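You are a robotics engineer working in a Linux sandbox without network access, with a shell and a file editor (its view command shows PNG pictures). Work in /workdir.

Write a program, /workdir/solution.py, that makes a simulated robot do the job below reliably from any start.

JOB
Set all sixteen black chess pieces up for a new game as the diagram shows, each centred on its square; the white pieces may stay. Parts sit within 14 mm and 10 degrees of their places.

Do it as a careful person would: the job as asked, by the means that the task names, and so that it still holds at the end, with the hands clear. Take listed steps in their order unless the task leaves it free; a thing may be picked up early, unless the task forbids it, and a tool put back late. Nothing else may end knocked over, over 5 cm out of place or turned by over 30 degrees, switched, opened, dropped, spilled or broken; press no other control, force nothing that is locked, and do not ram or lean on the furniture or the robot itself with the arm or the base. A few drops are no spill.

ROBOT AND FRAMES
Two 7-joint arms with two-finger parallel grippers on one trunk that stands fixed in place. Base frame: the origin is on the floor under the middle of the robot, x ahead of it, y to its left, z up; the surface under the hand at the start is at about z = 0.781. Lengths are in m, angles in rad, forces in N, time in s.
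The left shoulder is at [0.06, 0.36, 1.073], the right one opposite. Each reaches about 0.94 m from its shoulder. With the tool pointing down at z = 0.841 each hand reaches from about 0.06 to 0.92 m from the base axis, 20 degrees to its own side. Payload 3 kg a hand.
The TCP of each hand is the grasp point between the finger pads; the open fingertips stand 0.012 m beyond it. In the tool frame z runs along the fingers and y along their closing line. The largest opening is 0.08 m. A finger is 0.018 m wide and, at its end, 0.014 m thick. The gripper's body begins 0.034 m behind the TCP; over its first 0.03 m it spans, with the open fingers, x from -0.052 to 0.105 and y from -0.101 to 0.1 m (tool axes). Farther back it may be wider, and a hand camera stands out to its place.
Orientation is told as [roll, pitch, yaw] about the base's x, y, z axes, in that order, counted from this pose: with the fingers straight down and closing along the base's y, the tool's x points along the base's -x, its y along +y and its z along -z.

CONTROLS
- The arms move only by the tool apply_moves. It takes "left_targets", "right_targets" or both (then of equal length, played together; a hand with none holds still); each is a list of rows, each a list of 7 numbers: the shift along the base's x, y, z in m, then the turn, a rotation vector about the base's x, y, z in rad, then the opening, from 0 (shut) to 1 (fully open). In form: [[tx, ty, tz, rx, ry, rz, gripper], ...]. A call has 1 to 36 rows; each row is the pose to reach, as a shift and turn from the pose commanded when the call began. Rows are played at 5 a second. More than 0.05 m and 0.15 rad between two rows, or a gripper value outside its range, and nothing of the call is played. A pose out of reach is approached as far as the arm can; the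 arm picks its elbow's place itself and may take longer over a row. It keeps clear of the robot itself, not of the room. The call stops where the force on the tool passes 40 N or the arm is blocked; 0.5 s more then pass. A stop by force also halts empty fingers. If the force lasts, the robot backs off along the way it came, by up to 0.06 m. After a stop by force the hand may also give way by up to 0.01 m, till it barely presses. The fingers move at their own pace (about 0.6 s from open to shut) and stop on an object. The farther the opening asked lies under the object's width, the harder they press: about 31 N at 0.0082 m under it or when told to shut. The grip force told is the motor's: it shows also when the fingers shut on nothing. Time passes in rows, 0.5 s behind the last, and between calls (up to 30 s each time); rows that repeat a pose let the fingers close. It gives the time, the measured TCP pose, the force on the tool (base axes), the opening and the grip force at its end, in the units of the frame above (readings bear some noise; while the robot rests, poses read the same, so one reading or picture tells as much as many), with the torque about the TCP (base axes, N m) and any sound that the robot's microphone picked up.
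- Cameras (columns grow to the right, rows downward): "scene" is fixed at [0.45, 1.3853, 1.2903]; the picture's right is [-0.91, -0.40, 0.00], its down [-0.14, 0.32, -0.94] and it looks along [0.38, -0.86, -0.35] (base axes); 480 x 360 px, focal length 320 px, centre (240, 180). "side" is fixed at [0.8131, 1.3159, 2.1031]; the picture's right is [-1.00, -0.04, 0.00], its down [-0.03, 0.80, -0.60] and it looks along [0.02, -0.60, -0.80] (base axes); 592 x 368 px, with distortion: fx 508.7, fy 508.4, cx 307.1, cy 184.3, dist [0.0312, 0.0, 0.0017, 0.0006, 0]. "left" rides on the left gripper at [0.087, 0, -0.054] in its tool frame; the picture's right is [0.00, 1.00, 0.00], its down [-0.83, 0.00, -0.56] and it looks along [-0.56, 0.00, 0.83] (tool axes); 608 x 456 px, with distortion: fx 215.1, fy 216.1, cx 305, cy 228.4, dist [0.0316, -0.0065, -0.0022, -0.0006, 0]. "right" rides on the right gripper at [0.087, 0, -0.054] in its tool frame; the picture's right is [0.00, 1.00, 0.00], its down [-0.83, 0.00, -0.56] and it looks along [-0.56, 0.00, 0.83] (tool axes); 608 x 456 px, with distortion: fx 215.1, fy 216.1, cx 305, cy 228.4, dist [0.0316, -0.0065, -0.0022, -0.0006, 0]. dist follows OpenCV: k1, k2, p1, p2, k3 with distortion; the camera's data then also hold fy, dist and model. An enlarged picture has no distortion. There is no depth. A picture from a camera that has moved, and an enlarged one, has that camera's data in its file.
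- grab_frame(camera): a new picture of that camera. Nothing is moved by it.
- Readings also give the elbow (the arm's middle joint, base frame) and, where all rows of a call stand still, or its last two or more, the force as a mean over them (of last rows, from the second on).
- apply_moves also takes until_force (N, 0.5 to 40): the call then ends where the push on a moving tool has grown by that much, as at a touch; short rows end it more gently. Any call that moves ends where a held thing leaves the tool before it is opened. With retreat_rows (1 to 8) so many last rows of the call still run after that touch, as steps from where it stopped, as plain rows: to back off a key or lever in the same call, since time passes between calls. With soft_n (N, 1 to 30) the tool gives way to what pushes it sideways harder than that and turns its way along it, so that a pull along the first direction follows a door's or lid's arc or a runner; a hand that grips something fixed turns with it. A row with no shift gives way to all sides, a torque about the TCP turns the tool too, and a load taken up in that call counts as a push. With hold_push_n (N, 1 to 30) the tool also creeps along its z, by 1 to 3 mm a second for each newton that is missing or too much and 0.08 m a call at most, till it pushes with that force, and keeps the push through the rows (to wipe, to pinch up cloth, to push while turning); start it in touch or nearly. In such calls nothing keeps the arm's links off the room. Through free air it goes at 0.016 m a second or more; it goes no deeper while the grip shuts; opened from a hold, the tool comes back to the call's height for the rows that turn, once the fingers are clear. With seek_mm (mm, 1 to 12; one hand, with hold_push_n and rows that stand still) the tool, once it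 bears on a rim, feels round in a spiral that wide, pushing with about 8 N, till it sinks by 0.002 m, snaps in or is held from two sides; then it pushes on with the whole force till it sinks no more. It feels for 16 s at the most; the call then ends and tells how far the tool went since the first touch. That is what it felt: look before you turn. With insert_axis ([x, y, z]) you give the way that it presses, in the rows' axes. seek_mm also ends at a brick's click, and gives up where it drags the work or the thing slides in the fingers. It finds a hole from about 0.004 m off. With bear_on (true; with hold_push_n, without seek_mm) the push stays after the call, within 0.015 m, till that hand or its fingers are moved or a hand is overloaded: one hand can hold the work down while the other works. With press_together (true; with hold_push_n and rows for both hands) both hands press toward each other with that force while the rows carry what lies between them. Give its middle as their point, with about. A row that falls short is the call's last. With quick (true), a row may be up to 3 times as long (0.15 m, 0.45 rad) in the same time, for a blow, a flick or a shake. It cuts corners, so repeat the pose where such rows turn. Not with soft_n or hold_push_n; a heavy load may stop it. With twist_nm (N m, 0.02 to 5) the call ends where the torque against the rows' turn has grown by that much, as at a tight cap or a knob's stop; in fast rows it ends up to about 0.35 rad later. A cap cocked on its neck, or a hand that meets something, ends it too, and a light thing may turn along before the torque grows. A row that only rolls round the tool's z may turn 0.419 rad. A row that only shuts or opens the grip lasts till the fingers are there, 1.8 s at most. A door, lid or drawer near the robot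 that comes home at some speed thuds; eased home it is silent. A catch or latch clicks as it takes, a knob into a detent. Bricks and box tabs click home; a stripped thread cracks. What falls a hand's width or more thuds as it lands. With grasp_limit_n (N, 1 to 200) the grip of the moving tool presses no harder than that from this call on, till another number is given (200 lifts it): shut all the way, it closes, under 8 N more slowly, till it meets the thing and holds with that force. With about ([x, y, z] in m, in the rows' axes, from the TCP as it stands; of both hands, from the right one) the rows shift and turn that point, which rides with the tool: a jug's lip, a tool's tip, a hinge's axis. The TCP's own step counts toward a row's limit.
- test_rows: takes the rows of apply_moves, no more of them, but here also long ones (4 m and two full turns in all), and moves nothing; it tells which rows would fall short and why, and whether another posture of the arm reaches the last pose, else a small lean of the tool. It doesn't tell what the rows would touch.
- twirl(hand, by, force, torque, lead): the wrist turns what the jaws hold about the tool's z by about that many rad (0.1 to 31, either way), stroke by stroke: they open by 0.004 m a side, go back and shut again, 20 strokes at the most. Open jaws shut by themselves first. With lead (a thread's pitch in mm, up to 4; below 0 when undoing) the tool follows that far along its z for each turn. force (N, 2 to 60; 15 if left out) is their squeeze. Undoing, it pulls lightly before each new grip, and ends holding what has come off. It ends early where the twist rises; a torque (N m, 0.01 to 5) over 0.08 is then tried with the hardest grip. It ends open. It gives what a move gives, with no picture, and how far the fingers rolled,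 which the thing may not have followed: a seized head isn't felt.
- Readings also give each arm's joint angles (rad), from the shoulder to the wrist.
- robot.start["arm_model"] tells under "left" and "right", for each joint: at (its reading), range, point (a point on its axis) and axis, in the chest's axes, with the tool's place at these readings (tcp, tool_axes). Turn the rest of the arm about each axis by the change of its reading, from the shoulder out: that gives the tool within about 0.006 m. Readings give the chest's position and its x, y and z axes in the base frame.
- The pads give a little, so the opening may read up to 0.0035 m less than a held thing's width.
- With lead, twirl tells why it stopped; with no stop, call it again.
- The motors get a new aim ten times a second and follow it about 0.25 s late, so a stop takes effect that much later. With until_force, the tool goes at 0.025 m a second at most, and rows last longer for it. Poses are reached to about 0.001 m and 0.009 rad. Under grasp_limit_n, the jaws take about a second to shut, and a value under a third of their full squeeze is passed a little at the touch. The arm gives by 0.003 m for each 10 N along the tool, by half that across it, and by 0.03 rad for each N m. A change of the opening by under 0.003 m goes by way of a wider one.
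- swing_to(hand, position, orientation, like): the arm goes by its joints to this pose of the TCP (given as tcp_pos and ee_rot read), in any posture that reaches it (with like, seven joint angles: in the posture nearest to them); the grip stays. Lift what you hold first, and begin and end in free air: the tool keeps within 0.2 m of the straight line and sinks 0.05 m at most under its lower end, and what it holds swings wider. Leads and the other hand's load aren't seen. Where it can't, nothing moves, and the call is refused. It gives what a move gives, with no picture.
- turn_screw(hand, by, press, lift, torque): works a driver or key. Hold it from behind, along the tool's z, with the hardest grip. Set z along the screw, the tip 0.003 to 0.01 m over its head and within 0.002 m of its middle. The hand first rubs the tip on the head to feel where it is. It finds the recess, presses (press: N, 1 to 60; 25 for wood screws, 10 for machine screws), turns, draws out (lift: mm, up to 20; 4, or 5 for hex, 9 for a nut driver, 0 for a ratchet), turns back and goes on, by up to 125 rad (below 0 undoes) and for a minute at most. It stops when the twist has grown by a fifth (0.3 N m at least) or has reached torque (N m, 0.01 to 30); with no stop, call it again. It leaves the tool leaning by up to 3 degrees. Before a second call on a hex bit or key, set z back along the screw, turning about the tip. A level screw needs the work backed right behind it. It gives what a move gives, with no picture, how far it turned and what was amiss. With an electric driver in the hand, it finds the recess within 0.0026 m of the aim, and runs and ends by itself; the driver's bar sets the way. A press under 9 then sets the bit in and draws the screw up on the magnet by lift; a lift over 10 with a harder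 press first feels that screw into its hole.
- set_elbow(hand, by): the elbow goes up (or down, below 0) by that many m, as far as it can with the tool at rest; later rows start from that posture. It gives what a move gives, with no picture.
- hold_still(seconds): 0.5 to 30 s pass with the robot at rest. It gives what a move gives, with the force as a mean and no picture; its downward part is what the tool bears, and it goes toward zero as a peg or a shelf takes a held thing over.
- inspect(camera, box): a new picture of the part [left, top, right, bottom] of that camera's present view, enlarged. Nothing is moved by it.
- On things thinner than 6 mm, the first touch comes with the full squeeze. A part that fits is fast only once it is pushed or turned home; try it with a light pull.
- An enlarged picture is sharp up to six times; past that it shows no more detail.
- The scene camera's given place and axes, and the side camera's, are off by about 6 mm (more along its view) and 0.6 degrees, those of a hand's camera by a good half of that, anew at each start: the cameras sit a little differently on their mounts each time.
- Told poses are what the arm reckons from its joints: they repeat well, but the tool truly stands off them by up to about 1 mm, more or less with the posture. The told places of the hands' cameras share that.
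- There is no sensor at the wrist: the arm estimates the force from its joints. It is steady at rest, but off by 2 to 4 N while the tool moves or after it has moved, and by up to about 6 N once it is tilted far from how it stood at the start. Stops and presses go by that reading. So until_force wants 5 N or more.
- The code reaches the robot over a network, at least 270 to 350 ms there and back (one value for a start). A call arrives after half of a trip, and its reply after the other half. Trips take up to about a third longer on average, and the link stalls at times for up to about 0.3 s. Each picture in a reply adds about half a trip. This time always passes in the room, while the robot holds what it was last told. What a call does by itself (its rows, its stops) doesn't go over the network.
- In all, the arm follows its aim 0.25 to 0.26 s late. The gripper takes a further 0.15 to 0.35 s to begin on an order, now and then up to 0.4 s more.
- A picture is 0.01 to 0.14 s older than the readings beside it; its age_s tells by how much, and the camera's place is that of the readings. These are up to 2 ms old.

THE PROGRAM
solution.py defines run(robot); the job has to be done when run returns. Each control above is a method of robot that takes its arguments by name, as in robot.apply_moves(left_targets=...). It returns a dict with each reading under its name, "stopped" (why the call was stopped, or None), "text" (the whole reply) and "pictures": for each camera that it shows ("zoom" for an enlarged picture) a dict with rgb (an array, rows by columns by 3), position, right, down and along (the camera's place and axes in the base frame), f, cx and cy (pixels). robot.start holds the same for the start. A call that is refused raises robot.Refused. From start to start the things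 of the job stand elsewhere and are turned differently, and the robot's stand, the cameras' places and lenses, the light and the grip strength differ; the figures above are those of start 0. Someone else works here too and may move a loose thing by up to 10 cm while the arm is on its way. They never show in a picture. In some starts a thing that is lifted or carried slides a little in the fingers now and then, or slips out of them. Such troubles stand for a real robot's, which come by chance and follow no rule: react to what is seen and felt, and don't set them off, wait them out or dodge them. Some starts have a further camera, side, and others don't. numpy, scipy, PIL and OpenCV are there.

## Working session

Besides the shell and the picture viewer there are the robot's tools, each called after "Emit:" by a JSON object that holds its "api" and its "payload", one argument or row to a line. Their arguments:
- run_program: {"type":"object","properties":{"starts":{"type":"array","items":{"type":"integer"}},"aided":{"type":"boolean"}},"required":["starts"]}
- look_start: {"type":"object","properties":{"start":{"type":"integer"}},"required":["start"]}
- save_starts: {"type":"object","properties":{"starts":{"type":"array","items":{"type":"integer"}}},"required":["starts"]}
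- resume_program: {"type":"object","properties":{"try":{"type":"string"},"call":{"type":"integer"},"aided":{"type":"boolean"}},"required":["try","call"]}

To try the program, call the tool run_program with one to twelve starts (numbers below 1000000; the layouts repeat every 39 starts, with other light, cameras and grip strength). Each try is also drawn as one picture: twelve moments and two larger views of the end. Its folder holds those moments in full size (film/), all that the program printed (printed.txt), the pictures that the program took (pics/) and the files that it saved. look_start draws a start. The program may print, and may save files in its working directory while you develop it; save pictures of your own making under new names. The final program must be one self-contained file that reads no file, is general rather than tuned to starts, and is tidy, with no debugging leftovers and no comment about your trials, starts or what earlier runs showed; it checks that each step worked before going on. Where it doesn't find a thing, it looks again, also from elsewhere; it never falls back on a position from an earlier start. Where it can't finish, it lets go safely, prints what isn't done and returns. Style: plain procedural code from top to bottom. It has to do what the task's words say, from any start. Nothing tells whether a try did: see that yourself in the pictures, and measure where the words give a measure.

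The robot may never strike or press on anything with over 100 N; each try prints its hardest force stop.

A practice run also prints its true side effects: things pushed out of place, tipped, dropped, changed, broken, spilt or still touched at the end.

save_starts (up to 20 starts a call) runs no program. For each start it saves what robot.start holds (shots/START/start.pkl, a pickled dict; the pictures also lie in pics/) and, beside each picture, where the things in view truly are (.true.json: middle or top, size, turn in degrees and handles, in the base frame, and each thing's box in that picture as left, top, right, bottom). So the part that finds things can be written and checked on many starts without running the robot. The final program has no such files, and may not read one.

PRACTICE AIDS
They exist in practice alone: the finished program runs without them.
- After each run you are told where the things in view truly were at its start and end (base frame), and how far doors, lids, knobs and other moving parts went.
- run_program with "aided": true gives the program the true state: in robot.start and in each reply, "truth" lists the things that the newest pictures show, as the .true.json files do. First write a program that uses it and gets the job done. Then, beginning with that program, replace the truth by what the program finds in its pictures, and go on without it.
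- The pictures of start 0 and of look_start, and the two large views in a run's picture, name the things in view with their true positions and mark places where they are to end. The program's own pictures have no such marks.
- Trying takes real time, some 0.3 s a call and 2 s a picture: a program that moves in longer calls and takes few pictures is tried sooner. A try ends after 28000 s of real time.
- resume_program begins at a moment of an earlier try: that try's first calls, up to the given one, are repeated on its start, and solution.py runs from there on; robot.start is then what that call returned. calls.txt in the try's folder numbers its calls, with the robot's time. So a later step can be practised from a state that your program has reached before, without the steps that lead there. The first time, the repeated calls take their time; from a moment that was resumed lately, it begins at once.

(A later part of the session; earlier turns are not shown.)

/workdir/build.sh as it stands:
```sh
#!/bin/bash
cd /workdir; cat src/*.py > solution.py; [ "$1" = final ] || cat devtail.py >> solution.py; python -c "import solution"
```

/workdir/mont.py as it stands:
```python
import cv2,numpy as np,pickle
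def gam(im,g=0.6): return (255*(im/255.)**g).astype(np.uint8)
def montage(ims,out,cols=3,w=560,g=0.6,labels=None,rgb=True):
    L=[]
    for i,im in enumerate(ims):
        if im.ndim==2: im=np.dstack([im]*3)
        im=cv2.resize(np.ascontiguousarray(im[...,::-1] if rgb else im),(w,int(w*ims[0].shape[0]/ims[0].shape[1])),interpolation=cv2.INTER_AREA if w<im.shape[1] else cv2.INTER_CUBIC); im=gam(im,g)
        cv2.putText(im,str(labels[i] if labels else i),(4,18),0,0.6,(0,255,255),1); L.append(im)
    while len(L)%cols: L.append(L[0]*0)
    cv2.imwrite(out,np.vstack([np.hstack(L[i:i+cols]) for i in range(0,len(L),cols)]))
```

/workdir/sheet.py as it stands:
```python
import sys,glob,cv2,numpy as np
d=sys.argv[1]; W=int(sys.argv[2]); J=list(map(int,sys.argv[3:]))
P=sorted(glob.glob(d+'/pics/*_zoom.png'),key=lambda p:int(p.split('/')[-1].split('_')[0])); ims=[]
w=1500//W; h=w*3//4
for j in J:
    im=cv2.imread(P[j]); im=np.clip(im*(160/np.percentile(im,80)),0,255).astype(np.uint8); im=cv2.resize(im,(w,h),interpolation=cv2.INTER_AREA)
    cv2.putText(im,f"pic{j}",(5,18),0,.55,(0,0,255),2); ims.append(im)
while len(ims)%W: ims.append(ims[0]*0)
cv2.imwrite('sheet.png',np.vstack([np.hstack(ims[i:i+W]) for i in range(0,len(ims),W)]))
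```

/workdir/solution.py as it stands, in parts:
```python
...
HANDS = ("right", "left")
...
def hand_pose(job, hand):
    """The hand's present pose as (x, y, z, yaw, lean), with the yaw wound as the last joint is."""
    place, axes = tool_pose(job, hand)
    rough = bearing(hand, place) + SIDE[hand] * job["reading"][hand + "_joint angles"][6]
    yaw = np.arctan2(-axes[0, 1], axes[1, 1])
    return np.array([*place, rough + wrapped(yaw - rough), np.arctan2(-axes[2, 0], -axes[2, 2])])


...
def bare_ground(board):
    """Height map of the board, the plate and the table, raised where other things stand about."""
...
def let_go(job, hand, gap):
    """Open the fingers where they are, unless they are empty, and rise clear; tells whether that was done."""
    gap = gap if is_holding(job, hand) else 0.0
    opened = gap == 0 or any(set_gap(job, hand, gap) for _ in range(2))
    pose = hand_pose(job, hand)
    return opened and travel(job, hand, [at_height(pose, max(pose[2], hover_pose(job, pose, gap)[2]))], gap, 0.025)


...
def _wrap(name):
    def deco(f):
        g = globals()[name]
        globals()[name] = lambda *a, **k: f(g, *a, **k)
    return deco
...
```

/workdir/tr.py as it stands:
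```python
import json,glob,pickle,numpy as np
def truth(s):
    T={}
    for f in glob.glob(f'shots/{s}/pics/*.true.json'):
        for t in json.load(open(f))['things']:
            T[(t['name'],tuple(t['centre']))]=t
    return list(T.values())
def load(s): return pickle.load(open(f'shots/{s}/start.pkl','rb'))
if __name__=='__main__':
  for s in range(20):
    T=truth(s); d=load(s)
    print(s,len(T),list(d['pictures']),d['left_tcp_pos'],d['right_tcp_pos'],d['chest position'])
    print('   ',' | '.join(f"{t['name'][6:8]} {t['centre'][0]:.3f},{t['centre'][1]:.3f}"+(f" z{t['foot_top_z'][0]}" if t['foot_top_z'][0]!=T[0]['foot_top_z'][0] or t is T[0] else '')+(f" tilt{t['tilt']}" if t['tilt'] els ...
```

```bash
cd /workdir && cp final_v1.py solution.py; sed -n 4,12p runs/023_start167412/dev.txt | cut -c1-360; echo; grep -n -B4 -A4 "STOP\|FAILED" runs/023_start697119/dev.txt | cut -c1-360; sed -n 20,31p runs/023_start167412/calls.txt
```

```text
[34s #20] MOVE bpawn [-105.0, -237.4, 3.5] tilt 100 az -90 stand right -> [-135.0, -189.0] yaw -90>120 lean -48>39 cost 6.7
    confirm v8 True shift [ 3. -0.] purity 0.78 stray 97 bpawn [-102.0, -237.4, 3.5] tilt 100 az -93  TRUE black pawn d [-1.   1.3 -0.3] yaw 37.0 tilt 99
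    pick True err [-0.4 -0.8 -0.7] [ 0.1 -0. ] gap 13.5 exp 14.8 F [-0.5, -2.2, 3.4] q [-0.23  0.82  0.43  1.78  0.88  0.7   0.95]
    letgo at [-134.5, -189.5, 37.6] [120.   39.2] gap 13.5 F [2.1, -0.7, 1.1] q [-0.52  1.16  1.    1.61 -0.3   0.97 -1.71]
    confirm v9 True shift [0. 0.] purity 0.70 stray 17 bpawn [-135.0, -189.0, 0.0] tilt 0  TRUE black pawn d [-0.8  0.4  0. ] yaw 131.0 tilt 0
[96s #35] MOVE bbishop [-121.8, -86.5, 0.0] tilt 0 square right -> [-189.0, -81.0] yaw 120>120 lean 0>0 cost 0.3
    confirm v10 True shift [-0.3  0.7] purity 0.71 stray 0 bbishop [-122.1, -85.8, 0.0] tilt 0  TRUE black bishop d [-0.7  0.5  0. ] yaw -96.0 tilt 0
    pick True err [ 0.8 -0.5 -1.8] [-0.1 -0.1] gap 13.0 exp 14.4 F [0.3, -0.6, 0.6] q [ 0.    0.99  0.74  1.41 -0.72  1.03 -1.19]
    letgo at [-188.5, -81.6, 52.8] [119.9   0.2] gap 13.0 F [0.6, -0.3, 1.0] q [-0.07  0.85  0.79  1.7  -0.74  0.91 -1.07]

23-    confirm v15 True shift [-0.4 -0.3] purity 0.88 stray 0 bking [-189.4, -27.3, 0.0] tilt 0  TRUE black king d [-1.6 -1.8  0. ] yaw -95.0 tilt 0
24-[147s #61] MOVE bknight [-74.5, -142.5, 0.0] tilt 0 az -18 square right -> [-189.0, -135.0] yaw -18>90 lean -10>-10 cost 1.8
25-    confirm v16 True shift [0. 0.] purity 0.77 stray 6 bknight [-74.5, -142.5, 0.0] tilt 0 az -18  TRUE black knight d [-3.8  0.8  0.3] yaw -15.0 tilt 0
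26-    pick True err [-0.2  0.1  0.3] [0.1 0.2] gap 14.3 exp 15.0 F [-0.3, 1.4, 0.1] q [-0.04  0.88  0.45  1.4  -0.29  1.08  0.74]
27:[166s #67]     STOP stopped in row 19 (right hand): the held thing left the tool; the commanded pose is now the measured one
28-[166s #67]     travel False right stopped stopped in row 19 (right hand): the held thing left the tool; the commanded pose is now the measured one at [ 0.634 -0.137  0.865  1.19  -0.175] goal [ 0.611 -0.136  0.865  1.57  -0.175] gap 0.0 F [-0.2, -1.1, -1.8] q [-0.22  0.67  0.69  1.83 -0.64  1.01 -0.39] | []
29-    letgo at [-166.0, -136.4, 73.7] [ 68.2 -10. ] gap 0.0 F [-0.2, -1.1, -1.8] q [-0.22  0.67  0.69  1.83 -0.64  1.01 -0.39]
30:[167s #68]   FAILED
31-[198s #87] SURVEY None views 17.. board [ 0.8   -0.001  0.791 -0.001] cpu 36 black 16 todo 13
32-    bking [-189.4, -24.8, 0.0] tilt 0 | bqueen [55.7, -28.0, 0.0] tilt 0 | bbishop [31.0, 28.7, 0.0] tilt 0 | brook [-18.5, 70.7, 0.0] tilt 0 | bknight [-179.4, -131.4, 15.2] tilt 99 az -122 | bknight [-3.3, 184.3, 0.0] tilt 0 az 60 | bbishop [-189.8, -79.5, 0.0] tilt 0 | bpawn [-77.7, 124.6, 0.0] tilt 0 | bpawn [-89.5, 26.2, 0.0] tilt 0 | bpawn [-68.2, 7
33-    q [array([-0.73,  0.26,  0.29,  1.96, -0.09,  0.94, -0.4 ]), array([-0.5 ,  0.51,  0.78,  1.68, -0.31,  1.04, -0.8 ])]
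34-[198s #87] MOVE bknight [-179.4, -131.4, 15.2] tilt 99 az -122 lie right -> [-255.3, 135.0] yaw 58>45 lean 0>0 cost 17.6
35-    confirm v25 True shift [ 0.7 -2.9] purity 0.91 stray 27 bknight [-178.7, -134.3, 18.3] tilt 99 az -125  TRUE black knight d [-2.7 -2.7  2.8] yaw 148.0 tilt 99
36-    pick True err [ 0.2 -0.2 -0.4] [-0.1  0.2] gap 27.4 exp 29.0 F [-1.0, 1.2, 0.9] q [-0.12  0.63  0.5   2.   -0.49  0.63 -0.26]
37-    letgo at [-238.0, 151.5, 12.6] [44.7 -0. ] gap 27.4 F [1.5, 1.2, 1.7] q [ 0.43  0.93  0.47  1.45 -0.5   0.87  0.28]
38:[250s #95]     STOP stopped in row 1 (right hand): the force on the tool passed its limit at 40 N (the readings are from after the
39-    confirm v26 True shift [-0.7 -0.7] purity 0.93 stray 76 bknight [-236.4, 153.9, 8.5] tilt 100 az -135  TRUE black knight d [-1.9 -2.   2.4] yaw 140.0 tilt 99
40-[254s #98] MOVE bknight [-236.4, 153.9, 8.5] tilt 100 az -135 stand left -> [-189.0, 135.0] yaw -135>-135 lean -48>39 cost 7.5
41-    confirm v27 True shift [0.2 3.8] purity 0.97 stray 89 bknight [-236.1, 157.8, 5.2] tilt 99 az -130  TRUE black knight d [ 0.1  0.  -0.4] yaw 140.0 tilt 99
42-    pick True err [-0.1  0.  -0. ] [-0.  -0.2] gap 29.8 exp 31.3 F [0.5, 1.0, -1.0] q [ 0.04  0.65  0.64  2.16 -1.5   1.2  -0.51]
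--
64-    confirm v36 True shift [-1.9 -0.7] purity 0.89 stray 81 brook [-190.9, 188.3, 0.0] tilt 0  TRUE black rook d [-0.   1.6 -0.5] yaw -150.0 tilt 0
65-[364s #147] MOVE bpawn [-68.2, 78.8, 0.0] tilt 0 square left -> [-135.0, 81.0] yaw -90>-90 lean 0>0 cost 2.5
66-    confirm v37 True shift [-0.3  2.5] purity 0.94 stray 7 bpawn [-68.5, 81.3, 0.0] tilt 0  TRUE black pawn d [-0.7  2.5  0. ] yaw -111.0 tilt 0
67-    pick True err [ 0.   0.3 -0.5] [ 0.2 -0. ] gap 13.7 exp 14.8 F [-0.8, 0.2, -0.2] q [-0.12  1.02  0.72  1.38 -0.72  1.01 -0.82]
68:[380s #153]     STOP stopped in row 5 (left hand): the force on the tool changed by as much as was asked; the commanded pose now li
69-[380s #153]     travel False left stopped stopped in row 5 (left hand): the force on the tool changed by as much as was asked; the commanded pose now lies on the row's line, as far along as the tool got at [ 0.664  0.08   0.826 -1.571 -0.   ] goal [ 0.665  0.08   0.825 -1.571  0.   ] gap 0.0137 F [0.7, 0.8, 0.2] q [-0.22  0.88  0.76  1.7  -0.75  0.88 -0.7
70-    letgo at [-135.7, 80.4, 34.6] [-90.  -0.] gap 13.7 F [0.7, 0.8, 0.2] q [-0.22  0.88  0.76  1.7  -0.75  0.88 -0.7 ]
71-    confirm v38 True shift [-1.8 -1.8] purity 0.95 stray 28 bpawn [-136.8, 79.2, 0.0] tilt 0  TRUE black pawn d [-1.   1.5  0. ] yaw -111.0 tilt 0
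72-[383s #156] MOVE bpawn [-77.7, 124.6, 0.0] tilt 0 square left -> [-135.0, 135.0] yaw -135>-135 lean 0>0 cost 2.5
20 34.5 s inspect
21 63.4 s apply_moves
22 67.4 s apply_moves
23 69.8 s apply_moves
24 70.2 s inspect
25 75.4 s apply_moves
26 76.9 s apply_moves
27 81.2 s apply_moves
28 84.3 s apply_moves
29 87.5 s apply_moves
30 89.2 s apply_moves
31 91.3 s apply_moves
```

```bash
cd /workdir && python - <<'EOF'
d='runs/022_start697119'
s=''.join({'apply_moves':'.','inspect':'I','set_elbow':'E','swing_to':'S','grab_frame':'G'}[l.split()[-1]] for l in open(d+'/calls.txt'))
import re
k=0;o=''
for c in s:
    if c=='I': o+=str(k); k+=1
    else: o+=c
o=re.sub(r'E\.+(\d+)\.\d+\.\d+\.\d+\.S?E\.\d+\.\d+\.\d+\.(\d+)',r'\n[S\1-\2] ',o); print(o)
EOF
```

```text
.
[S0-7] ...8.........9.10......11.12......13.14......15.16....
[S17-24] ..25.........26...27.......28.29......30...31......32.33......34.35......36.37......38.39......40...41......42...43......44...45
[S46-53] .S...54.......55..56.....
[S57-64] .65......66.67......68..69.......70.71
[S72-79] .80
[S81-88] .89......90.91......92.93......94.95......96.97......98.99......100.101......102.103......104
[S105-112] ..113....
[S114-121] .122.123......124
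[S125-132] .133
[S134-141] .142......143.144......145.146......147.148......149.150......151.152......153.154......155
[S156-163] ..164....
[S165-172] 
[S173-180] ..181.......182...183.......184..185....186..187
[S188-195] 
[S196-203] .204
[S205-212] 
[S213-220] .221
[S222-229] 
[S230-237] .238......239...240.241.......242.243.........244.245......246.247......248.249......250..251......252...253........254
[S255-262] .
```

```bash
cd /workdir && python sheet.py runs/022_start697119 4 16 25 45 54 55 56 65 66 67 69 71 80 89 90 92 104
```

```text
(no output)
```

View /workdir/sheet.png

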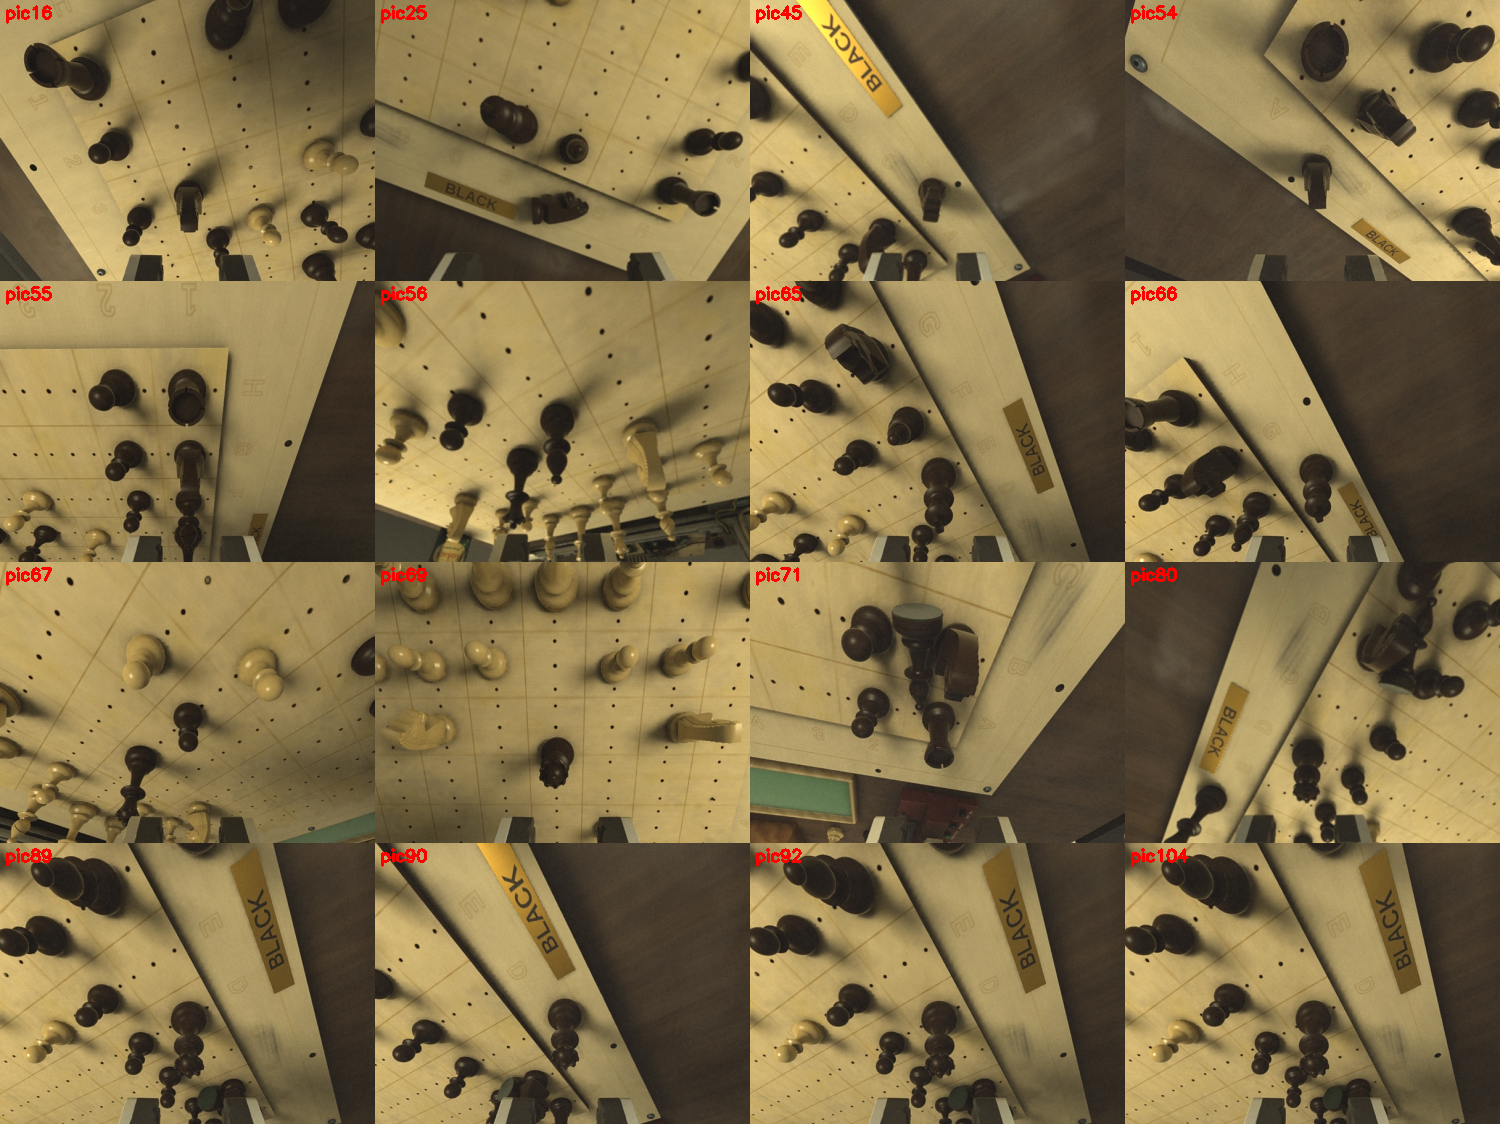

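```bash
cd /workdir && sed -n 224,236p runs/022_start697119/calls.txt; cat > exp_peek.py <<'EOF'
def run(robot):
    S = robot.start
    print(S.get("text")[:900])
    for c in ("right", "left", "scene", "side"):
        try: r = robot.grab_frame(camera=c)
        except robot.Refused: continue
        T = r.get("truth"); T = T["things"] if isinstance(T, dict) else T or []
        print(c, [(t["name"][6:], t["centre"], t["tilt"]) for t in T if t["tilt"] > 8 or t["centre"][2] > 0.836])
EOF
cp exp_peek.py solution.py
```

```text
224 540.8 s apply_moves
225 542.4 s apply_moves
226 542.8 s inspect
227 547.6 s apply_moves
228 552.3 s apply_moves
229 552.6 s inspect
230 556.4 s apply_moves
231 558.1 s apply_moves
232 564.3 s apply_moves
233 565.6 s apply_moves
234 566.9 s apply_moves
235 568.7 s set_elbow
236 573.0 s apply_moves
```

Emit:
{"api": "resume_program", "payload": {
  "try": "022_start167412",
  "call": 27,
  "aided": true
}}

```text
start 167412: the program ran to its end; ended at 73 s after 4 calls; force stops 0; side effects: black pawn h2 is still touched; picture: runs/024_start167412/film.png
truly, at the start (base frame, m): black rook middle [0.785, 0.187, 0.818], turned -78.0 degrees; black knight middle [0.78, 0.287, 0.82], turned -79.0 degrees; black bishop middle [0.827, 0.118, 0.824], turned 23.0 degrees; black queen middle [0.83, 0.065, 0.829], turned -86.0 degrees; black king middle [0.626, 0.265, 0.834], turned 119.0 degrees; black bishop middle [0.678, 0.013, 0.824], turned -96.0 degrees; black knight middle [0.728, -0.038, 0.82], turned -26.0 degrees; black rook middle [0.59, 0.086, 0.818], turned -174.0 degrees; black pawn middle [0.694, 0.295, 0.813], turned 101.0 degrees; black pawn middle [0.715, 0.236, 0.813], turned -99.0 degrees; black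 pawn middle [0.74, 0.176, 0.813], turned -86.0 degrees; black pawn middle [0.707, 0.124, 0.813], turned -102.0 degrees; black pawn middle [0.777, 0.078, 0.813], turned -96.0 degrees; black pawn middle [0.779, -0.095, 0.813], turned -94.0 degrees; black pawn middle [0.79, -0.043, 0.813], turned -88.0 degrees; black pawn middle [0.697, -0.161, 0.791], turned 37.0 degrees
truly, at the end (base frame, m): black rook middle [0.785, 0.187, 0.818], turned -78.0 degrees; black knight middle [0.78, 0.287, 0.82], turned -79.0 degrees; black bishop middle [0.827, 0.118, 0.824], turned 23.0 degrees; black queen middle [0.83, 0.065, 0.829], turned -86.0 degrees; black king middle [0.626, 0.265, 0.834], turned 119.0 degrees; black bishop middle [0.678, 0.013, 0.824], turned -96.0 degrees; black knight middle [0.728, -0.038, 0.82], turned -26.0 degrees; black rook middle [0.59, 0.086, 0.818], turned -174.0 degrees; black pawn middle [0.694, 0.295, 0.813], turned 101.0 degrees; black pawn middle [0.715, 0.236, 0.813], turned -99.0 degrees; black pawn middle [0.74, 0.176, 0.813], turned -86.0 degrees; black pawn middle [0.707, 0.124, 0.813], turned -102.0 degrees; black pawn middle [0.777, 0.078, 0.813], turned -96.0 degrees; black pawn middle [0.779, -0.095, 0.813], turned -94.0 degrees; black pawn middle [0.79, -0.043, 0.813], turned -88.0 degrees; black pawn middle [0.701, -0.135, 0.842], turned 4.0 degrees
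t: 70.8
left_tcp_pos: [0.6002, 0.6304, 0.9899]
left_ee_rot: [-0.002, 0.0, 0.002]
left_force: [1.7, -1.5, -1.1]
left_torque: [0.1, 0.33, 0.12]
left_finger_gap: 0.04
left_gripper_force: 0.2
left_joint angles: [-0.506, 0.251, 0.045, 1.955, -0.01, 0.935, -0.456]
left_elbow: [0.1998, 0.4339, 1.3591]
right_tcp_pos: [0.7088, -0.1378, 0.8522]
right_ee_rot: [-0.005, 0.367, -0.468]
right_force: [-0.4, -0.3, -0.4]
right_torque: [0.08, -0.14, 0.0]
right_finger_gap: 0.0135
right_gripper_force: 39.0
right_joint angles: [0.084, 0.869, 0.258, 1.321, 0.049, 1.244, 0.726]
right_elbow: [0.3498, -0.3141, 1.216]
right joints allow a turn about the tool's z of: [1.571, -4.712]
chest position: [-0.0, -0.0002, 1.073]
chest axes: [[1.0, 0.0001, 0.0], [-0.0001, 1.0, 0.0], [0.0, 0.0, 1.0]]
right [('pawn', [0.702, -0.135, 0.842], 70)]
left [('pawn', [0.701, -0.135, 0.842], 70)]
scene [('pawn', [0.701, -0.135, 0.842], 70)]
side [('pawn', [0.701, -0.135, 0.842], 70)]
```

Emit:
{"api": "resume_program", "payload": {
  "try": "022_start167412",
  "call": 28,
  "aided": true
}}

```text
start 167412: the program ran to its end; ended at 76 s after 4 calls; force stops 0; side effects: black pawn h2 is still touched; picture: runs/025_start167412/film.png
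truly, at the start (base frame, m): black rook middle [0.785, 0.187, 0.818], turned -78.0 degrees; black knight middle [0.78, 0.287, 0.82], turned -79.0 degrees; black bishop middle [0.827, 0.118, 0.824], turned 23.0 degrees; black queen middle [0.83, 0.065, 0.829], turned -86.0 degrees; black king middle [0.626, 0.265, 0.834], turned 119.0 degrees; black bishop middle [0.678, 0.013, 0.824], turned -96.0 degrees; black knight middle [0.728, -0.038, 0.82], turned -26.0 degrees; black rook middle [0.59, 0.086, 0.818], turned -174.0 degrees; black pawn middle [0.694, 0.295, 0.813], turned 101.0 degrees; black pawn middle [0.715, 0.236, 0.813], turned -99.0 degrees; black pawn middle [0.74, 0.176, 0.813], turned -86.0 degrees; black pawn middle [0.707, 0.124, 0.813], turned -102.0 degrees; black pawn middle [0.777, 0.078, 0.813], turned -96.0 degrees; black pawn middle [0.779, -0.095, 0.813], turned -94.0 degrees; black pawn middle [0.79, -0.043, 0.813], turned -88.0 degrees; black pawn middle [0.697, -0.161, 0.791], turned 37.0 degrees
truly, at the end (base frame, m): black rook middle [0.785, 0.187, 0.818], turned -78.0 degrees; black knight middle [0.78, 0.287, 0.82], turned -79.0 degrees; black bishop middle [0.827, 0.118, 0.824], turned 23.0 degrees; black queen middle [0.83, 0.065, 0.829], turned -86.0 degrees; black king middle [0.626, 0.265, 0.834], turned 119.0 degrees; black bishop middle [0.678, 0.013, 0.824], turned -96.0 degrees; black knight middle [0.728, -0.038, 0.82], turned -26.0 degrees; black rook middle [0.59, 0.086, 0.818], turned -174.0 degrees; black pawn middle [0.694, 0.295, 0.813], turned 101.0 degrees; black pawn middle [0.715, 0.236, 0.813], turned -99.0 degrees; black pawn middle [0.74, 0.176, 0.813], turned -86.0 degrees; black pawn middle [0.707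, 0.124, 0.813], turned -102.0 degrees; black pawn middle [0.777, 0.078, 0.813], turned -96.0 degrees; black pawn middle [0.779, -0.095, 0.813], turned -94.0 degrees; black pawn middle [0.79, -0.043, 0.813], turned -88.0 degrees; black pawn middle [0.71, -0.109, 0.84], turned 57.0 degrees
t: 74.0
left_tcp_pos: [0.6005, 0.6301, 0.9899]
left_ee_rot: [-0.002, 0.0, 0.0]
left_force: [1.5, -0.7, 1.6]
left_torque: [0.11, 0.12, 0.18]
left_finger_gap: 0.04
left_gripper_force: 0.0
left_joint angles: [-0.506, 0.251, 0.045, 1.955, -0.01, 0.935, -0.456]
left_elbow: [0.1998, 0.4341, 1.3592]
right_tcp_pos: [0.7116, -0.1071, 0.8533]
right_ee_rot: [0.002, -0.129, 0.735]
right_force: [-0.5, -0.8, -0.7]
right_torque: [0.08, -0.1, 0.06]
right_finger_gap: 0.0135
right_gripper_force: 39.1
right_joint angles: [-0.003, 0.728, 0.414, 1.691, -0.346, 0.677, -0.176]
right_elbow: [0.3271, -0.3281, 1.259]
right joints allow a turn about the tool's z of: [2.967, -3.84]
chest position: [-0.0, -0.0003, 1.073]
chest axes: [[1.0, 0.0, 0.0], [0.0, 1.0, 0.0], [0.0, 0.0, 1.0]]
right [('pawn', [0.71, -0.109, 0.84], 41)]
left [('pawn', [0.71, -0.109, 0.84], 41)]
scene [('pawn', [0.71, -0.109, 0.84], 41)]
side [('pawn', [0.71, -0.109, 0.84], 41)]
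```

Emit:
{"api": "resume_program", "payload": {
  "try": "022_start697119",
  "call": 233,
  "aided": false
}}

```text
start 697119: the program ran to its end; ended at 568 s after 4 calls; force stops 0; side effects: none; picture: runs/026_start697119/film.png
truly, at the start (base frame, m): black rook middle [0.782, 0.07, 0.818], turned -90.0 degrees; black knight middle [0.798, 0.184, 0.82], turned 62.0 degrees; black bishop middle [0.831, 0.028, 0.824], turned 15.0 degrees; black queen middle [0.856, -0.029, 0.829], turned -112.0 degrees; black king middle [0.604, 0.143, 0.834], turned -95.0 degrees; black bishop middle [0.683, -0.089, 0.824], turned -70.0 degrees; black knight middle [0.729, -0.144, 0.82], turned -15.0 degrees; black rook middle [0.608, -0.053, 0.818], turned 90.0 degrees; black pawn middle [0.738, 0.198, 0.813], turned -87.0 degrees; black pawn middle [0.723, 0.124, 0.813], turned -105.0 degrees; black pawn middle [0.732, 0.078, 0.813], turned -111.0 degrees; black pawn middle [0.711, 0.026, 0.813], turned -101.0 degrees; black pawn middle [0.787, -0.029, 0.813], turned -78.0 degrees; black pawn middle [0.799, -0.259, 0.791], turned 39.0 degrees; black pawn middle [0.786, -0.13, 0.813], turned -85.0 degrees; black pawn middle [0.737, -0.199, 0.813], turned 14.0 degrees
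truly, at the end (base frame, m): black rook middle [0.61, 0.186, 0.818], turned -150.0 degrees; black knight middle [0.612, 0.134, 0.82], turned 92.0 degrees; black bishop middle [0.634, 0.149, 0.801], turned 9.0 degrees; black queen middle [0.856, -0.029, 0.829], turned -112.0 degrees; black king middle [0.613, -0.027, 0.834], turned -94.0 degrees; black bishop middle [0.612, -0.082, 0.824], turned -70.0 degrees; black knight middle [0.611, -0.133, 0.82], turned 91.0 degrees; black rook middle [0.613, -0.189, 0.818], turned 90.0 degrees; black pawn middle [0.664, 0.186, 0.813], turned -86.0 degrees; black pawn middle [0.666, 0.136, 0.813], turned -107.0 degrees; black pawn middle [0.664, 0.078, 0.813], turned -111.0 degrees; black pawn middle [0.665, 0.027, 0.813], turned -101.0 degrees; black pawn middle [0.787, -0.029, 0.813], turned -78.0 degrees; black pawn middle [0.664, -0.191, 0.813], turned 100.0 degrees; black pawn middle [0.665, -0.081, 0.813], turned -84.0 degrees; black pawn middle [0.666, -0.139, 0.814], turned 15.0 degrees
t: 565.6
left_tcp_pos: [0.6124, 0.0825, 0.8688]
left_ee_rot: [-0.005, -0.356, -2.091]
left_force: [-0.6, -1.4, -0.6]
left_torque: [-0.09, -0.07, -0.09]
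left_finger_gap: 0.0
left_gripper_force: 21.2
left_joint angles: [-0.536, 0.873, 1.025, 1.899, -0.501, 0.848, -1.417]
left_elbow: [0.3279, 0.437, 1.2428]
right_tcp_pos: [0.6002, -0.6297, 0.9892]
right_ee_rot: [0.0, 0.0, -0.005]
right_force: [0.2, 0.2, -0.9]
right_torque: [-0.03, -0.05, 0.03]
right_finger_gap: 0.0405
right_gripper_force: 0.0
right_joint angles: [-0.34, 0.253, -0.129, 1.958, 0.04, 0.934, -0.485]
right_elbow: [0.205, -0.4229, 1.3589]
left joints allow a turn about the tool's z of: [2.443, -4.014]
chest position: [-0.0001, 0.0001, 1.073]
chest axes: [[1.0, 0.0, 0.0], [0.0, 1.0, 0.0], [0.0, 0.0, 1.0]]
stopped in row 1 (left hand): the held thing left the tool; the commanded pose is now the measured one
right []
left []
scene []
side []
```

```bash
cd /workdir && cat > resume_build.sh <<'EOF'
#!/bin/bash
# usage: resume_build.sh Y0
cd /workdir; ./build.sh; cat >> solution.py <<EOT
@_wrap("find_board")
def _(g, job):
    job["board"] = np.array([0.8, $1, 0.791, 0.0]); job["ground"] = bare_ground(job["board"])
    for h in HANDS:
        if hand_pose(job, h)[2] < 0.9: let_go(job, h, 0.03)
    return True
EOT
python -c "import solution"
EOF
chmod +x resume_build.sh; ./resume_build.sh 0.0; cat q11.py; cat q12.py
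```

```text
from dv import *
exec(src('a','b','c','d','e','f'))
np.set_printoptions(suppress=True,linewidth=200,precision=3)
from tr import load
def state(name,i):
    L=runlog(globals(),name); e=L['views'][i]
    return {'board':e['board'],'ground':bare_ground(e['board']),'pieces':e['pieces'],'avoid':[],'set aside':[],'working':'right','reading':load(0),'mount':e['mount']},L
if __name__=='__main__':
  for name in ('012_start10','012_start14'):
    l=[x for x in open(f'runs/{name}/dev.txt') if x.startswith('    b')][-1]; print([x for x in l.split('|') if '-41.0' in x or '-27.' in x or '-2' in x.split(',')[2][:4]])
from q2 import *
for a in sys.argv[1:]:
    name,k=a.split(':'); job,V,T=logsurvey(globals(),name,int(k)); b=job['board']; L=runlog(globals(),name); a,z=L['surveys'][int(k)]
    T={}
    for e in L['views'][a:z]:
        for x in e['truth']['things'] if isinstance(e['truth'],dict) else e['truth']: T[x['name'],tuple(x['centre'])]=x
    T=list(T.values()); t=time.time(); P=find_black_pieces(V,b); P+=find_fallen_pieces(V,b,P)
    print(name,len(V),cmp(P,T),round(time.time()-t),[(p['kind'],round(np.degrees(tilt_of(p))),round(1000*min(np.linalg.norm(piece_middle(p)-x['centre']) for x in T),1)) for p in P if clue_for(p)=='fallen'])
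```

Emit:
{"api": "resume_program", "payload": {
  "try": "022_start697119",
  "call": 233,
  "aided": true
}}

```text
start 697119: the program ran to its end; ended at 2411 s after 645 calls; force stops 0; side effects: none; picture: runs/027_start697119/film.png
truly, at the start (base frame, m): black rook middle [0.782, 0.07, 0.818], turned -90.0 degrees; black knight middle [0.798, 0.184, 0.82], turned 62.0 degrees; black bishop middle [0.831, 0.028, 0.824], turned 15.0 degrees; black queen middle [0.856, -0.029, 0.829], turned -112.0 degrees; black king middle [0.604, 0.143, 0.834], turned -95.0 degrees; black bishop middle [0.683, -0.089, 0.824], turned -70.0 degrees; black knight middle [0.729, -0.144, 0.82], turned -15.0 degrees; black rook middle [0.608, -0.053, 0.818], turned 90.0 degrees; black pawn middle [0.738, 0.198, 0.813], turned -87.0 degrees; black pawn middle [0.723, 0.124, 0.813], turned -105.0 degrees; black pawn middle [0.732, 0.078, 0.813], turned -111.0 degrees; black pawn middle [0.711, 0.026, 0.813], turned -101.0 degrees; black pawn middle [0.787, -0.029, 0.813], turned -78.0 degrees; black pawn middle [0.799, -0.259, 0.791], turned 39.0 degrees; black pawn middle [0.786, -0.13, 0.813], turned -85.0 degrees; black pawn middle [0.737, -0.199, 0.813], turned 14.0 degrees
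truly, at the end (base frame, m): black rook middle [0.544, 0.136, 0.808], turned -75.0 degrees; black knight middle [0.615, 0.126, 0.82], turned 86.0 degrees; black bishop middle [0.709, 0.092, 0.801], turned -8.0 degrees; black queen middle [0.545, 0.08, 0.819], turned -40.0 degrees; black king middle [0.546, -0.08, 0.824], turned 49.0 degrees; black bishop middle [0.545, -0.136, 0.814], turned -41.0 degrees; black knight middle [0.719, -0.133, 0.82], turned 90.0 degrees; black rook middle [0.613, -0.189, 0.818], turned 90.0 degrees; black pawn middle [0.774, -0.025, 0.813], turned -56.0 degrees; black pawn middle [0.724, 0.079, 0.813], turned -128.0 degrees; black pawn middle [0.664, 0.078, 0.813], turned -111.0 degrees; black pawn middle [0.718, 0.025, 0.813], turned -176.0 degrees; black pawn middle [0.665, -0.025, 0.813], turned -17.0 degrees; black pawn middle [0.664, -0.191, 0.813], turned 100.0 degrees; black pawn middle [0.665, -0.081, 0.813], turned -84.0 degrees; black pawn middle [0.666, -0.139, 0.814], turned 15.0 degrees
Not done: a black bishop is not set on its place; a black king is not set on its place; a black queen is not set on its place; a black knight is not set on its place; a black knight is not set on its place; a black bishop is not set on its place; a black rook is not set on its place; a black pawn is not set on its place; a black pawn is not set on its place; a black pawn is not set on its place.
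surveys 10 moves 50 failed 6 sounds 0 stops 1 elbow 1.1032 swings 4
```

```bash
cd /workdir && cp final_v1.py solution.py; cp -r src src_v6; python - <<'EOF'
import re
for l in open('runs/027_start697119/dev.txt'):
    l=l.rstrip()
    if l.startswith('    b') and '|' in l:
        print('    ',[x.strip() for x in l.split('|') if not re.search(r'tilt [0-6]( |$)',x.strip())])
    elif 'SURVEY' in l: print(l[:26],l[l.index('black'):])
    elif 'MOVE' in l: print(re.sub(r'\.\d','',l).replace(' tilt 0',''))
    elif 'confirm' in l and 'False' in l: print(re.sub(r'\.\d\b','',l)[:200])
    elif 'pick False' in l or 'STOP' in l: print(l[:110])
EOF
```

```text
[607s #22] SURVEY None vie black 16 todo 3
     ['bbishop [-161.4, 126.1, 7.2] tilt 31 az 158']
[607s #22] MOVE bking [-188, -26, 0] stand left -> [-255, -81] yaw -60>-60 lean 0>0 cost 0
[662s #33] MOVE bpawn [-14, -28, 0] square right -> [-135, -27] yaw 30>90 lean 10>10 cost 5
[697s #43] MOVE brook [-190, 186, 0] stand right -> [-255, 135] yaw 105>135 lean 10>10 cost 0
    confirm v12 False shift [ 0.  -1] purity 0.89 stray 408 brook [-190, 185, 0] tilt 0  TRUE black rook d [-0 -1 -0] yaw -150 tilt 0
[738s #65] SURVEY None vie black 16 todo 3
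     ['bbishop [-161.2, 126.4, 7.3] tilt 32 az 157']
[738s #65] MOVE bqueen [55, -28, 0] square right -> [-189, 27] yaw 45>120 lean 28>28 cost 7
[793s #76] MOVE brook [-190, 186, 0] stand right -> [-255, 135] yaw 75>150 lean 10>10 cost 0
[813s #85] MOVE bqueen [-188, 27, 0] stand right -> [-255, 81] yaw 150>150 lean 0>0 cost 0
[832s #94] MOVE bqueen [-255, 81, -10] square right -> [-189, 27] yaw 150>150 lean 0>0 cost 0
[858s #103] MOVE bqueen [-188, 27, 0] stand right -> [-255, 81] yaw 150>150 lean 0>0 cost 0
[877s #112] MOVE bqueen [-256, 79, -10] square right -> [-189, 27] yaw 150>150 lean 0>0 cost 0
[902s #121] MOVE bqueen [-188, 27, 0] stand right -> [-255, 81] yaw 150>150 lean 0>0 cost 0
[921s #130] MOVE bqueen [-255, 81, -10] square right -> [-189, 27] yaw 150>150 lean 0>0 cost 0
[945s #139] MOVE bqueen [-189, 27, 0] stand right -> [-255, 81] yaw 150>150 lean 0>0 cost 0
[999s #168] SURVEY None vi black 16 todo 5
     ['bbishop [-136.8, 190.5, 14.7] tilt 98 az -138']
[999s #168] MOVE bbishop [-136, 190, 14] tilt 98 az -138 lie left -> [-81, 27] yaw -138>-135 lean -0>-0 cost 9
[1044s #173] MOVE bbishop [-129, 194, 14] tilt 98 az -139 lie right -> [-81, -255] yaw 221>-80 lean -10>-10 cost 22
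    pick False err [ 1.4 -0.1  3.4] [-0.1  0.1] gap 13.9 exp 28.0 F [-1.8, 0.2, 4.5] q [ 0.43  1.26  0.62  0.9
[1120s #206] SURVEY None v black 16 todo 4
     []
[1120s #206] MOVE bbishop [-161, 130, 0] square right -> [-189, 81] yaw 0>105 lean 10>10 cost 4
    confirm v57 False shift [0. 0.] purity -0.19 stray 306 bbishop [-161, 130, 0] tilt 0  TRUE black knight d [25 -4  4. ] yaw 92 tilt 0
[1192s #228] SURVEY None v black 16 todo 4
     ['bbishop [-161.3, 126.5, 7.1] tilt 31 az 160']
[1192s #228] MOVE bking [-255, -80, -10] square left -> [-189, -27] yaw -60>-60 lean 0>0 cost 0
[1248s #239] MOVE bking [-189, -27, 0] stand left -> [-255, -81] yaw -60>-60 lean 0>0 cost 0
[1270s #248] MOVE bking [-255, -80, -10] square left -> [-189, -27] yaw -60>-60 lean 0>0 cost 0
[1301s #257] MOVE bking [-189, -28, 0] stand left -> [-255, -81] yaw -60>-60 lean 0>0 cost 0
[1323s #266] MOVE bking [-252, -79, -10] square left -> [-189, -27] yaw -60>-60 lean 0>0 cost 0
[1355s #275] MOVE bking [-189, -27, 0] stand left -> [-255, -81] yaw -60>-60 lean 0>0 cost 0
[1378s #284] MOVE bking [-255, -81, -10] square left -> [-189, -27] yaw -60>-60 lean 0>0 cost 0
[1410s #293] MOVE bking [-188, -27, 0] stand left -> [-255, -81] yaw -60>-60 lean 0>0 cost 0
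[1432s #302] MOVE bking [-254, -81, -10] square left -> [-189, -27] yaw -60>-60 lean 0>0 cost 0
[1462s #311] MOVE bking [-188, -27, 0] stand left -> [-255, -81] yaw -60>-60 lean 0>0 cost 0
[1514s #339] SURVEY None v black 16 todo 4
     []
[1514s #339] MOVE bbishop [-162, 130, 0] square right -> [-189, 81] yaw 180>135 lean -10>-10 cost 3
    pick False err [-0.1 -0.9 -0.1] [-0.  0.] gap 0.0 exp 14.4 F [0.2, 0.3, -1.2] q [ 0.18  1.05  0.78  1.35 -
[1593s #366] SURVEY None v black 16 todo 4
     ['bbishop [-161.1, 126.3, 7.1] tilt 31 az 165']
[1593s #366] MOVE bking [-255, -80, -10] square left -> [-189, -27] yaw -60>-60 lean 0>0 cost 0
[1640s #375] MOVE bking [-190, -26, 0] stand left -> [-255, -81] yaw -60>-60 lean 0>0 cost 0
[1660s #384] MOVE bking [-254, -81, -10] square left -> [-189, -27] yaw -60>-60 lean 0>0 cost 0
[1686s #393] MOVE bking [-189, -26, 0] stand left -> [-255, -81] yaw -60>-60 lean 0>0 cost 0
[1707s #402] MOVE bking [-255, -81, -10] square left -> [-189, -27] yaw -60>-60 lean 0>0 cost 0
[1734s #411] MOVE bking [-188, -26, 0] stand left -> [-255, -81] yaw -60>-60 lean 0>0 cost 0
[1755s #420] MOVE bking [-254, -81, -10] square left -> [-189, -27] yaw -60>-60 lean 0>0 cost 0
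[1782s #429] MOVE bking [-189, -26, 0] stand left -> [-255, -81] yaw -60>-60 lean 0>0 cost 0
[1798s #434]     STOP stopped in row 11 (left hand): the held thing left the tool; the commanded pose is now t
[1832s #454] SURVEY None v black 16 todo 4
     ['bking [-251.2, -34.6, 7.4] tilt 97 az 145', 'bbishop [-161.3, 126.9, 7.2] tilt 31 az 163']
[1832s #454] MOVE bking [-251, -34, 7] tilt 97 az 145 lie right -> [-81, -255] yaw -35>100 lean -10>-10 cost 11
[1886s #465] MOVE bking [-87, -226, 7] tilt 97 az -79 stand right -> [-189, -27] yaw 101>105 lean 42>-42 cost 5
[1911s #475] MOVE bking [-185, -26, 0] stand right -> [-255, -81] yaw 75>75 lean -10>-10 cost 0
[1932s #484] MOVE bqueen [-256, 83, -10] square right -> [-189, 27] yaw 75>75 lean 0>0 cost 0
[1958s #493] MOVE bqueen [-189, 25, 0] stand right -> [-255, 81] yaw 75>75 lean 0>0 cost 0
[1976s #502] MOVE bqueen [-254, 81, -10] square right -> [-189, 27] yaw 75>75 lean 0>0 cost 0
[2000s #511] MOVE bqueen [-189, 26, 0] stand right -> [-255, 81] yaw 75>75 lean 0>0 cost 0
[2019s #520] MOVE bqueen [-254, 81, -10] square right -> [-189, 27] yaw 75>75 lean 0>0 cost 0
[2044s #529] MOVE bqueen [-189, 27, 0] stand right -> [-255, 81] yaw 75>75 lean 0>0 cost 0
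[2064s #538] MOVE bqueen [-255, 82, -10] square right -> [-189, 27] yaw 75>75 lean 0>0 cost 0
[2129s #566] SURVEY None v black 16 todo 5
     ['brook [-132.2, 129.6, 14.6] tilt 95 az 149', 'bpawn [-160.7, 125.1, 6.7] tilt 33 az 172']
[2129s #566] MOVE bpawn [-136, 28, 0] stand left -> [-81, 27] yaw -45>-120 lean -10>-10 cost 0
[2178s #575] MOVE bqueen [-189, 27, 0] stand left -> [-255, 81] yaw -165>-165 lean 10>10 cost 0
[2211s #584] MOVE bbishop [-188, -80, 0] stand left -> [-255, -135] yaw -135>-105 lean 0>0 cost 0
[2249s #593] MOVE bknight [-190, -133, 0] az 91 stand right -> [-81, -135] yaw 91>90 lean -10>-10 cost 1
[2296s #605] MOVE bpawn [-137, 186, 0] stand right -> [-27, -27] yaw 15>45 lean 10>10 cost 2
[2321s #614] MOVE brook [-132, 129, 14] tilt 95 az 149 lie left -> [-81, 81] yaw 59>45 lean -28>-28 cost 23
    confirm v165 False shift [0. 0.] purity 0.35 stray 546 brook [-64, 64, 14] tilt 95 az 135  TRUE black bishop d [ 7 -9  1] yaw -8 tilt 98
[2381s #644] SURVEY None v black 16 todo 10
     ['bbishop [-99.5, 60.8, 14.7] tilt 98 az 79']
```

```bash
cd /workdir && cat dv.py q2.py ed.py | cut -c1-260; cat q34.py | cut -c1-240
```

```text
import glob,pickle,time,sys,json
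from tr import truth
from mont import montage,gam
def src(*names): return '\n'.join(open(f).read() for f in sorted(glob.glob('src/*.py')) if not names or f[4] in names)
STARTS=[4,8,13,22,23,25,28,35]
def survey(g,s,raw=False):
    d=pickle.load(open(glob.glob(f'runs/006_start{s}/survey.pkl')[0],'rb'))
    np=g['np']; job={'mount':{h:np.zeros(6) for h in g['HANDS']},'board':d['board']}; V=[]
    for sh in d['shots']:
        job['reading']=sh['reading']
        if sh['box'] or raw: V.append(g['make_view'](job,sh['hand'],sh['picture']))
    return job,V
def overlay(g,v,P,scale=1.5):
    np,cv2=g['np'],g['cv2']
    im=cv2.resize(gam(v['rgb']),None,fx=scale,fy=scale)
    for p in P:
        m=g['cover'](v,[p]); cs,_=cv2.findContours(cv2.resize(m,None,fx=scale,fy=scale,interpolation=0),cv2.RETR_LIST,cv2.CHAIN_APPROX_NONE)
        cv2.drawContours(im,cs,-1,(255,0,0) if p['colour']=='black' else (0,120,255),1)
        u=g['project'](v,p['foot'])[0]*scale
        if abs(u).max()<3000: cv2.putText(im,'N' if p['kind']=='knight' else p['kind'][0].upper(),(int(u[0]),int(u[1])),0,0.45,(0,255,0),1)
    return im
def compare(g,P,T):
    np=g['np']; out=[]; worst=0
    for t in T:
        d=[np.linalg.norm(g['piece_middle'](p)-t['centre']) for p in P]; p=P[int(np.argmin(d))]; e=min(d)*1000; tl=np.degrees(g['tilt_of'](p))
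        yaw=np.degrees(np.arctan2(p['axes'][1,0],p['axes'][0,0])); dy=(yaw-t['yaw']+180)%360-180
        if p['kind']!=t['name'][6:] or e>2.5 or abs(tl-t['tilt'])>3 or t['tilt']>5 or (p['kind']=='knight' and abs(dy)>5): out.append(f"{t['name'][6:]}->{p['kind']} e{e:.1f} tilt{t['tilt']}/{tl:.0f}"+(f" dyaw{dy:.0f}" if p['kind']=='knight' else ''))
        else: worst=max(worst,e)
    return f'n{len(P)} worst {worst:.1f} '+' | '.join(out)
def runlog(g,name):
    np,cv2=g['np'],g['cv2']
    L=pickle.load(open(f'runs/{name}/log.pkl','rb'))
    for e in L['views']:
        v=e['view']; v['rgb']=cv2.imdecode(v['rgb'],1); h,w=v['rgb'].shape[:2]; v['free']=np.unpackbits(v['free'])[:h*w].reshape(h,w)>0
        v['camera']=g['camera_of'](v,(e['mount'] if e['mount']['left'].any() else L['views'][-1]['mount'])[v['hand']])
    return L
def crop(g,v,p,size,out=300):
    np,cv2=g['np'],g['cv2']; u,d=g['project'](v,np.array(p)); r=size/2*v['fx']/d; k=out/(2*r)
    return cv2.warpAffine(v['rgb'],np.array([[k,0,out/2-k*u[0]],[0,k,out/2-k*u[1]]]),(out,out),flags=cv2.INTER_CUBIC)
def logsurvey(g,name,k=0):
    np=g['np']; L=runlog(g,name); a,z=L['surveys'][k]; E=L['views'][a:z]; V=[e['view'] for e in E]
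    job={'board':E[0]['board'].copy(),'mount':E[0]['mount']}; g['calibrate'](job,V); b=job['board']
    for v in V: g['add_evidence'](v,b)
    T=E[-1]['truth']; T=T['things'] if isinstance(T,dict) else T
    return job,V,T
from dv import *
exec(src('a','b','c','d','e','f'))
np.set_printoptions(suppress=True,linewidth=200,precision=3)
def cmp(P,T):
    out=[]; worst=0
    for t in T:
        d=[np.linalg.norm(piece_middle(p)-t['centre']) for p in P]; p=P[int(np.argmin(d))]; e=min(d)*1000; tl=np.degrees(tilt_of(p))
        dy=(np.degrees(azimuth(p['axes'][:,0]))-t['yaw']+180)%360-180
        if p['kind']!=t['name'][6:] or e>5.5 or abs(tl-t['tilt'])>8: out.append(f"BAD {t['name'][6:]}->{p['kind']} e{e:.1f} tilt{t['tilt']}/{tl:.0f}")
        elif p['kind']=='knight' and t['tilt']<30: out.append(f"{dy:.0f}")
        else: worst=max(worst,e)
    return f'n{len(P)} worst {worst:.1f} '+' | '.join(out)
if __name__=='__main__':
  for name in sys.argv[1:]:
    job,V,T=logsurvey(globals(),name); b=job['board']; t=time.time()
    P=find_black_pieces(V,b)
    print(name,cmp(P,T or truth(int(name.split('start')[1])%39)),round(time.time()-t))
def sub(f,a,b):
    f='src/'+[n for n in __import__('os').listdir('src') if n[0]==f][0] if len(f)==1 else f
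    s=open(f).read(); assert s.count(a)==1,(f,a,s.count(a)); open(f,'w').write(s.replace(a,b))
from q32 import *
def case(seed):
    r=np.random.default_rng(seed); x0=.85 if r.random()<.05 else .8; y0=r.uniform(-.1,.1); skip=int(r.integers(16))
    job=full(x0,y0,skip); job['set aside']=[]; b=job['board']; kind=FULL_SET[skip]
    while True:
        xy=r.uniform((-.28,-.28),(.06,.28)); p=settled(b,lying_piece(b,kind,'black',at(b,*xy),.02,r.uniform(-3.14,3.14),r.choice([-1,1,1,-1,0])*np.pi/2))
        pts=piece_points(p); 
        if abs(to_board(b,p['foot'])[:2]).max()>.285: continue
        if all(cKDTree(piece_points(o)).query(pts)[0].min()>.002 for o in job['pieces'] if miss(o,p['foot'])<.13): break
    job['pieces'].append(p); return job,p
def play(seed,verbose=False):
    job,p=case(seed); d=f"{seed} y0 {job['board'][1]:.2f} {p['kind']} {(to_board(job['board'],p['foot'])*1000).round()} az {np.degrees(azimuth(p['axes'][:,2])):.0f} tilt {np.degrees(tilt_of(p)):.0f}"; s=''; t=time.time()
    for k in range(25):
        m=next_move(job)
        if verbose: print(desc(job,m))
        if not m: break
        s+='W' if m['piece']['colour']=='white' else 'c' if m.get('aside') else {'lie':'L','stand':'s','square':'q'}[m['goal']] if m['piece'] is not p else {'lie':'L','stand':'S','square':'Q'}[m['goal']]
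        m['piece'].update(outcome(m)); job['set aside']+=[m['spot']]*bool(m.get('aside'))
        if m['goal']=='lie': job['avoid'].append((m['hand'],m['put']))
    print(d,s,'STUCK' if unplaced(job) else 'ok',round(time.time()-t),flush=True)
if __name__=='__main__':
    if len(sys.argv)==2: play(int(sys.argv[1]),True)
    else:
        for s in range(int(sys.argv[1]),int(sys.argv[2])): play(s)
```

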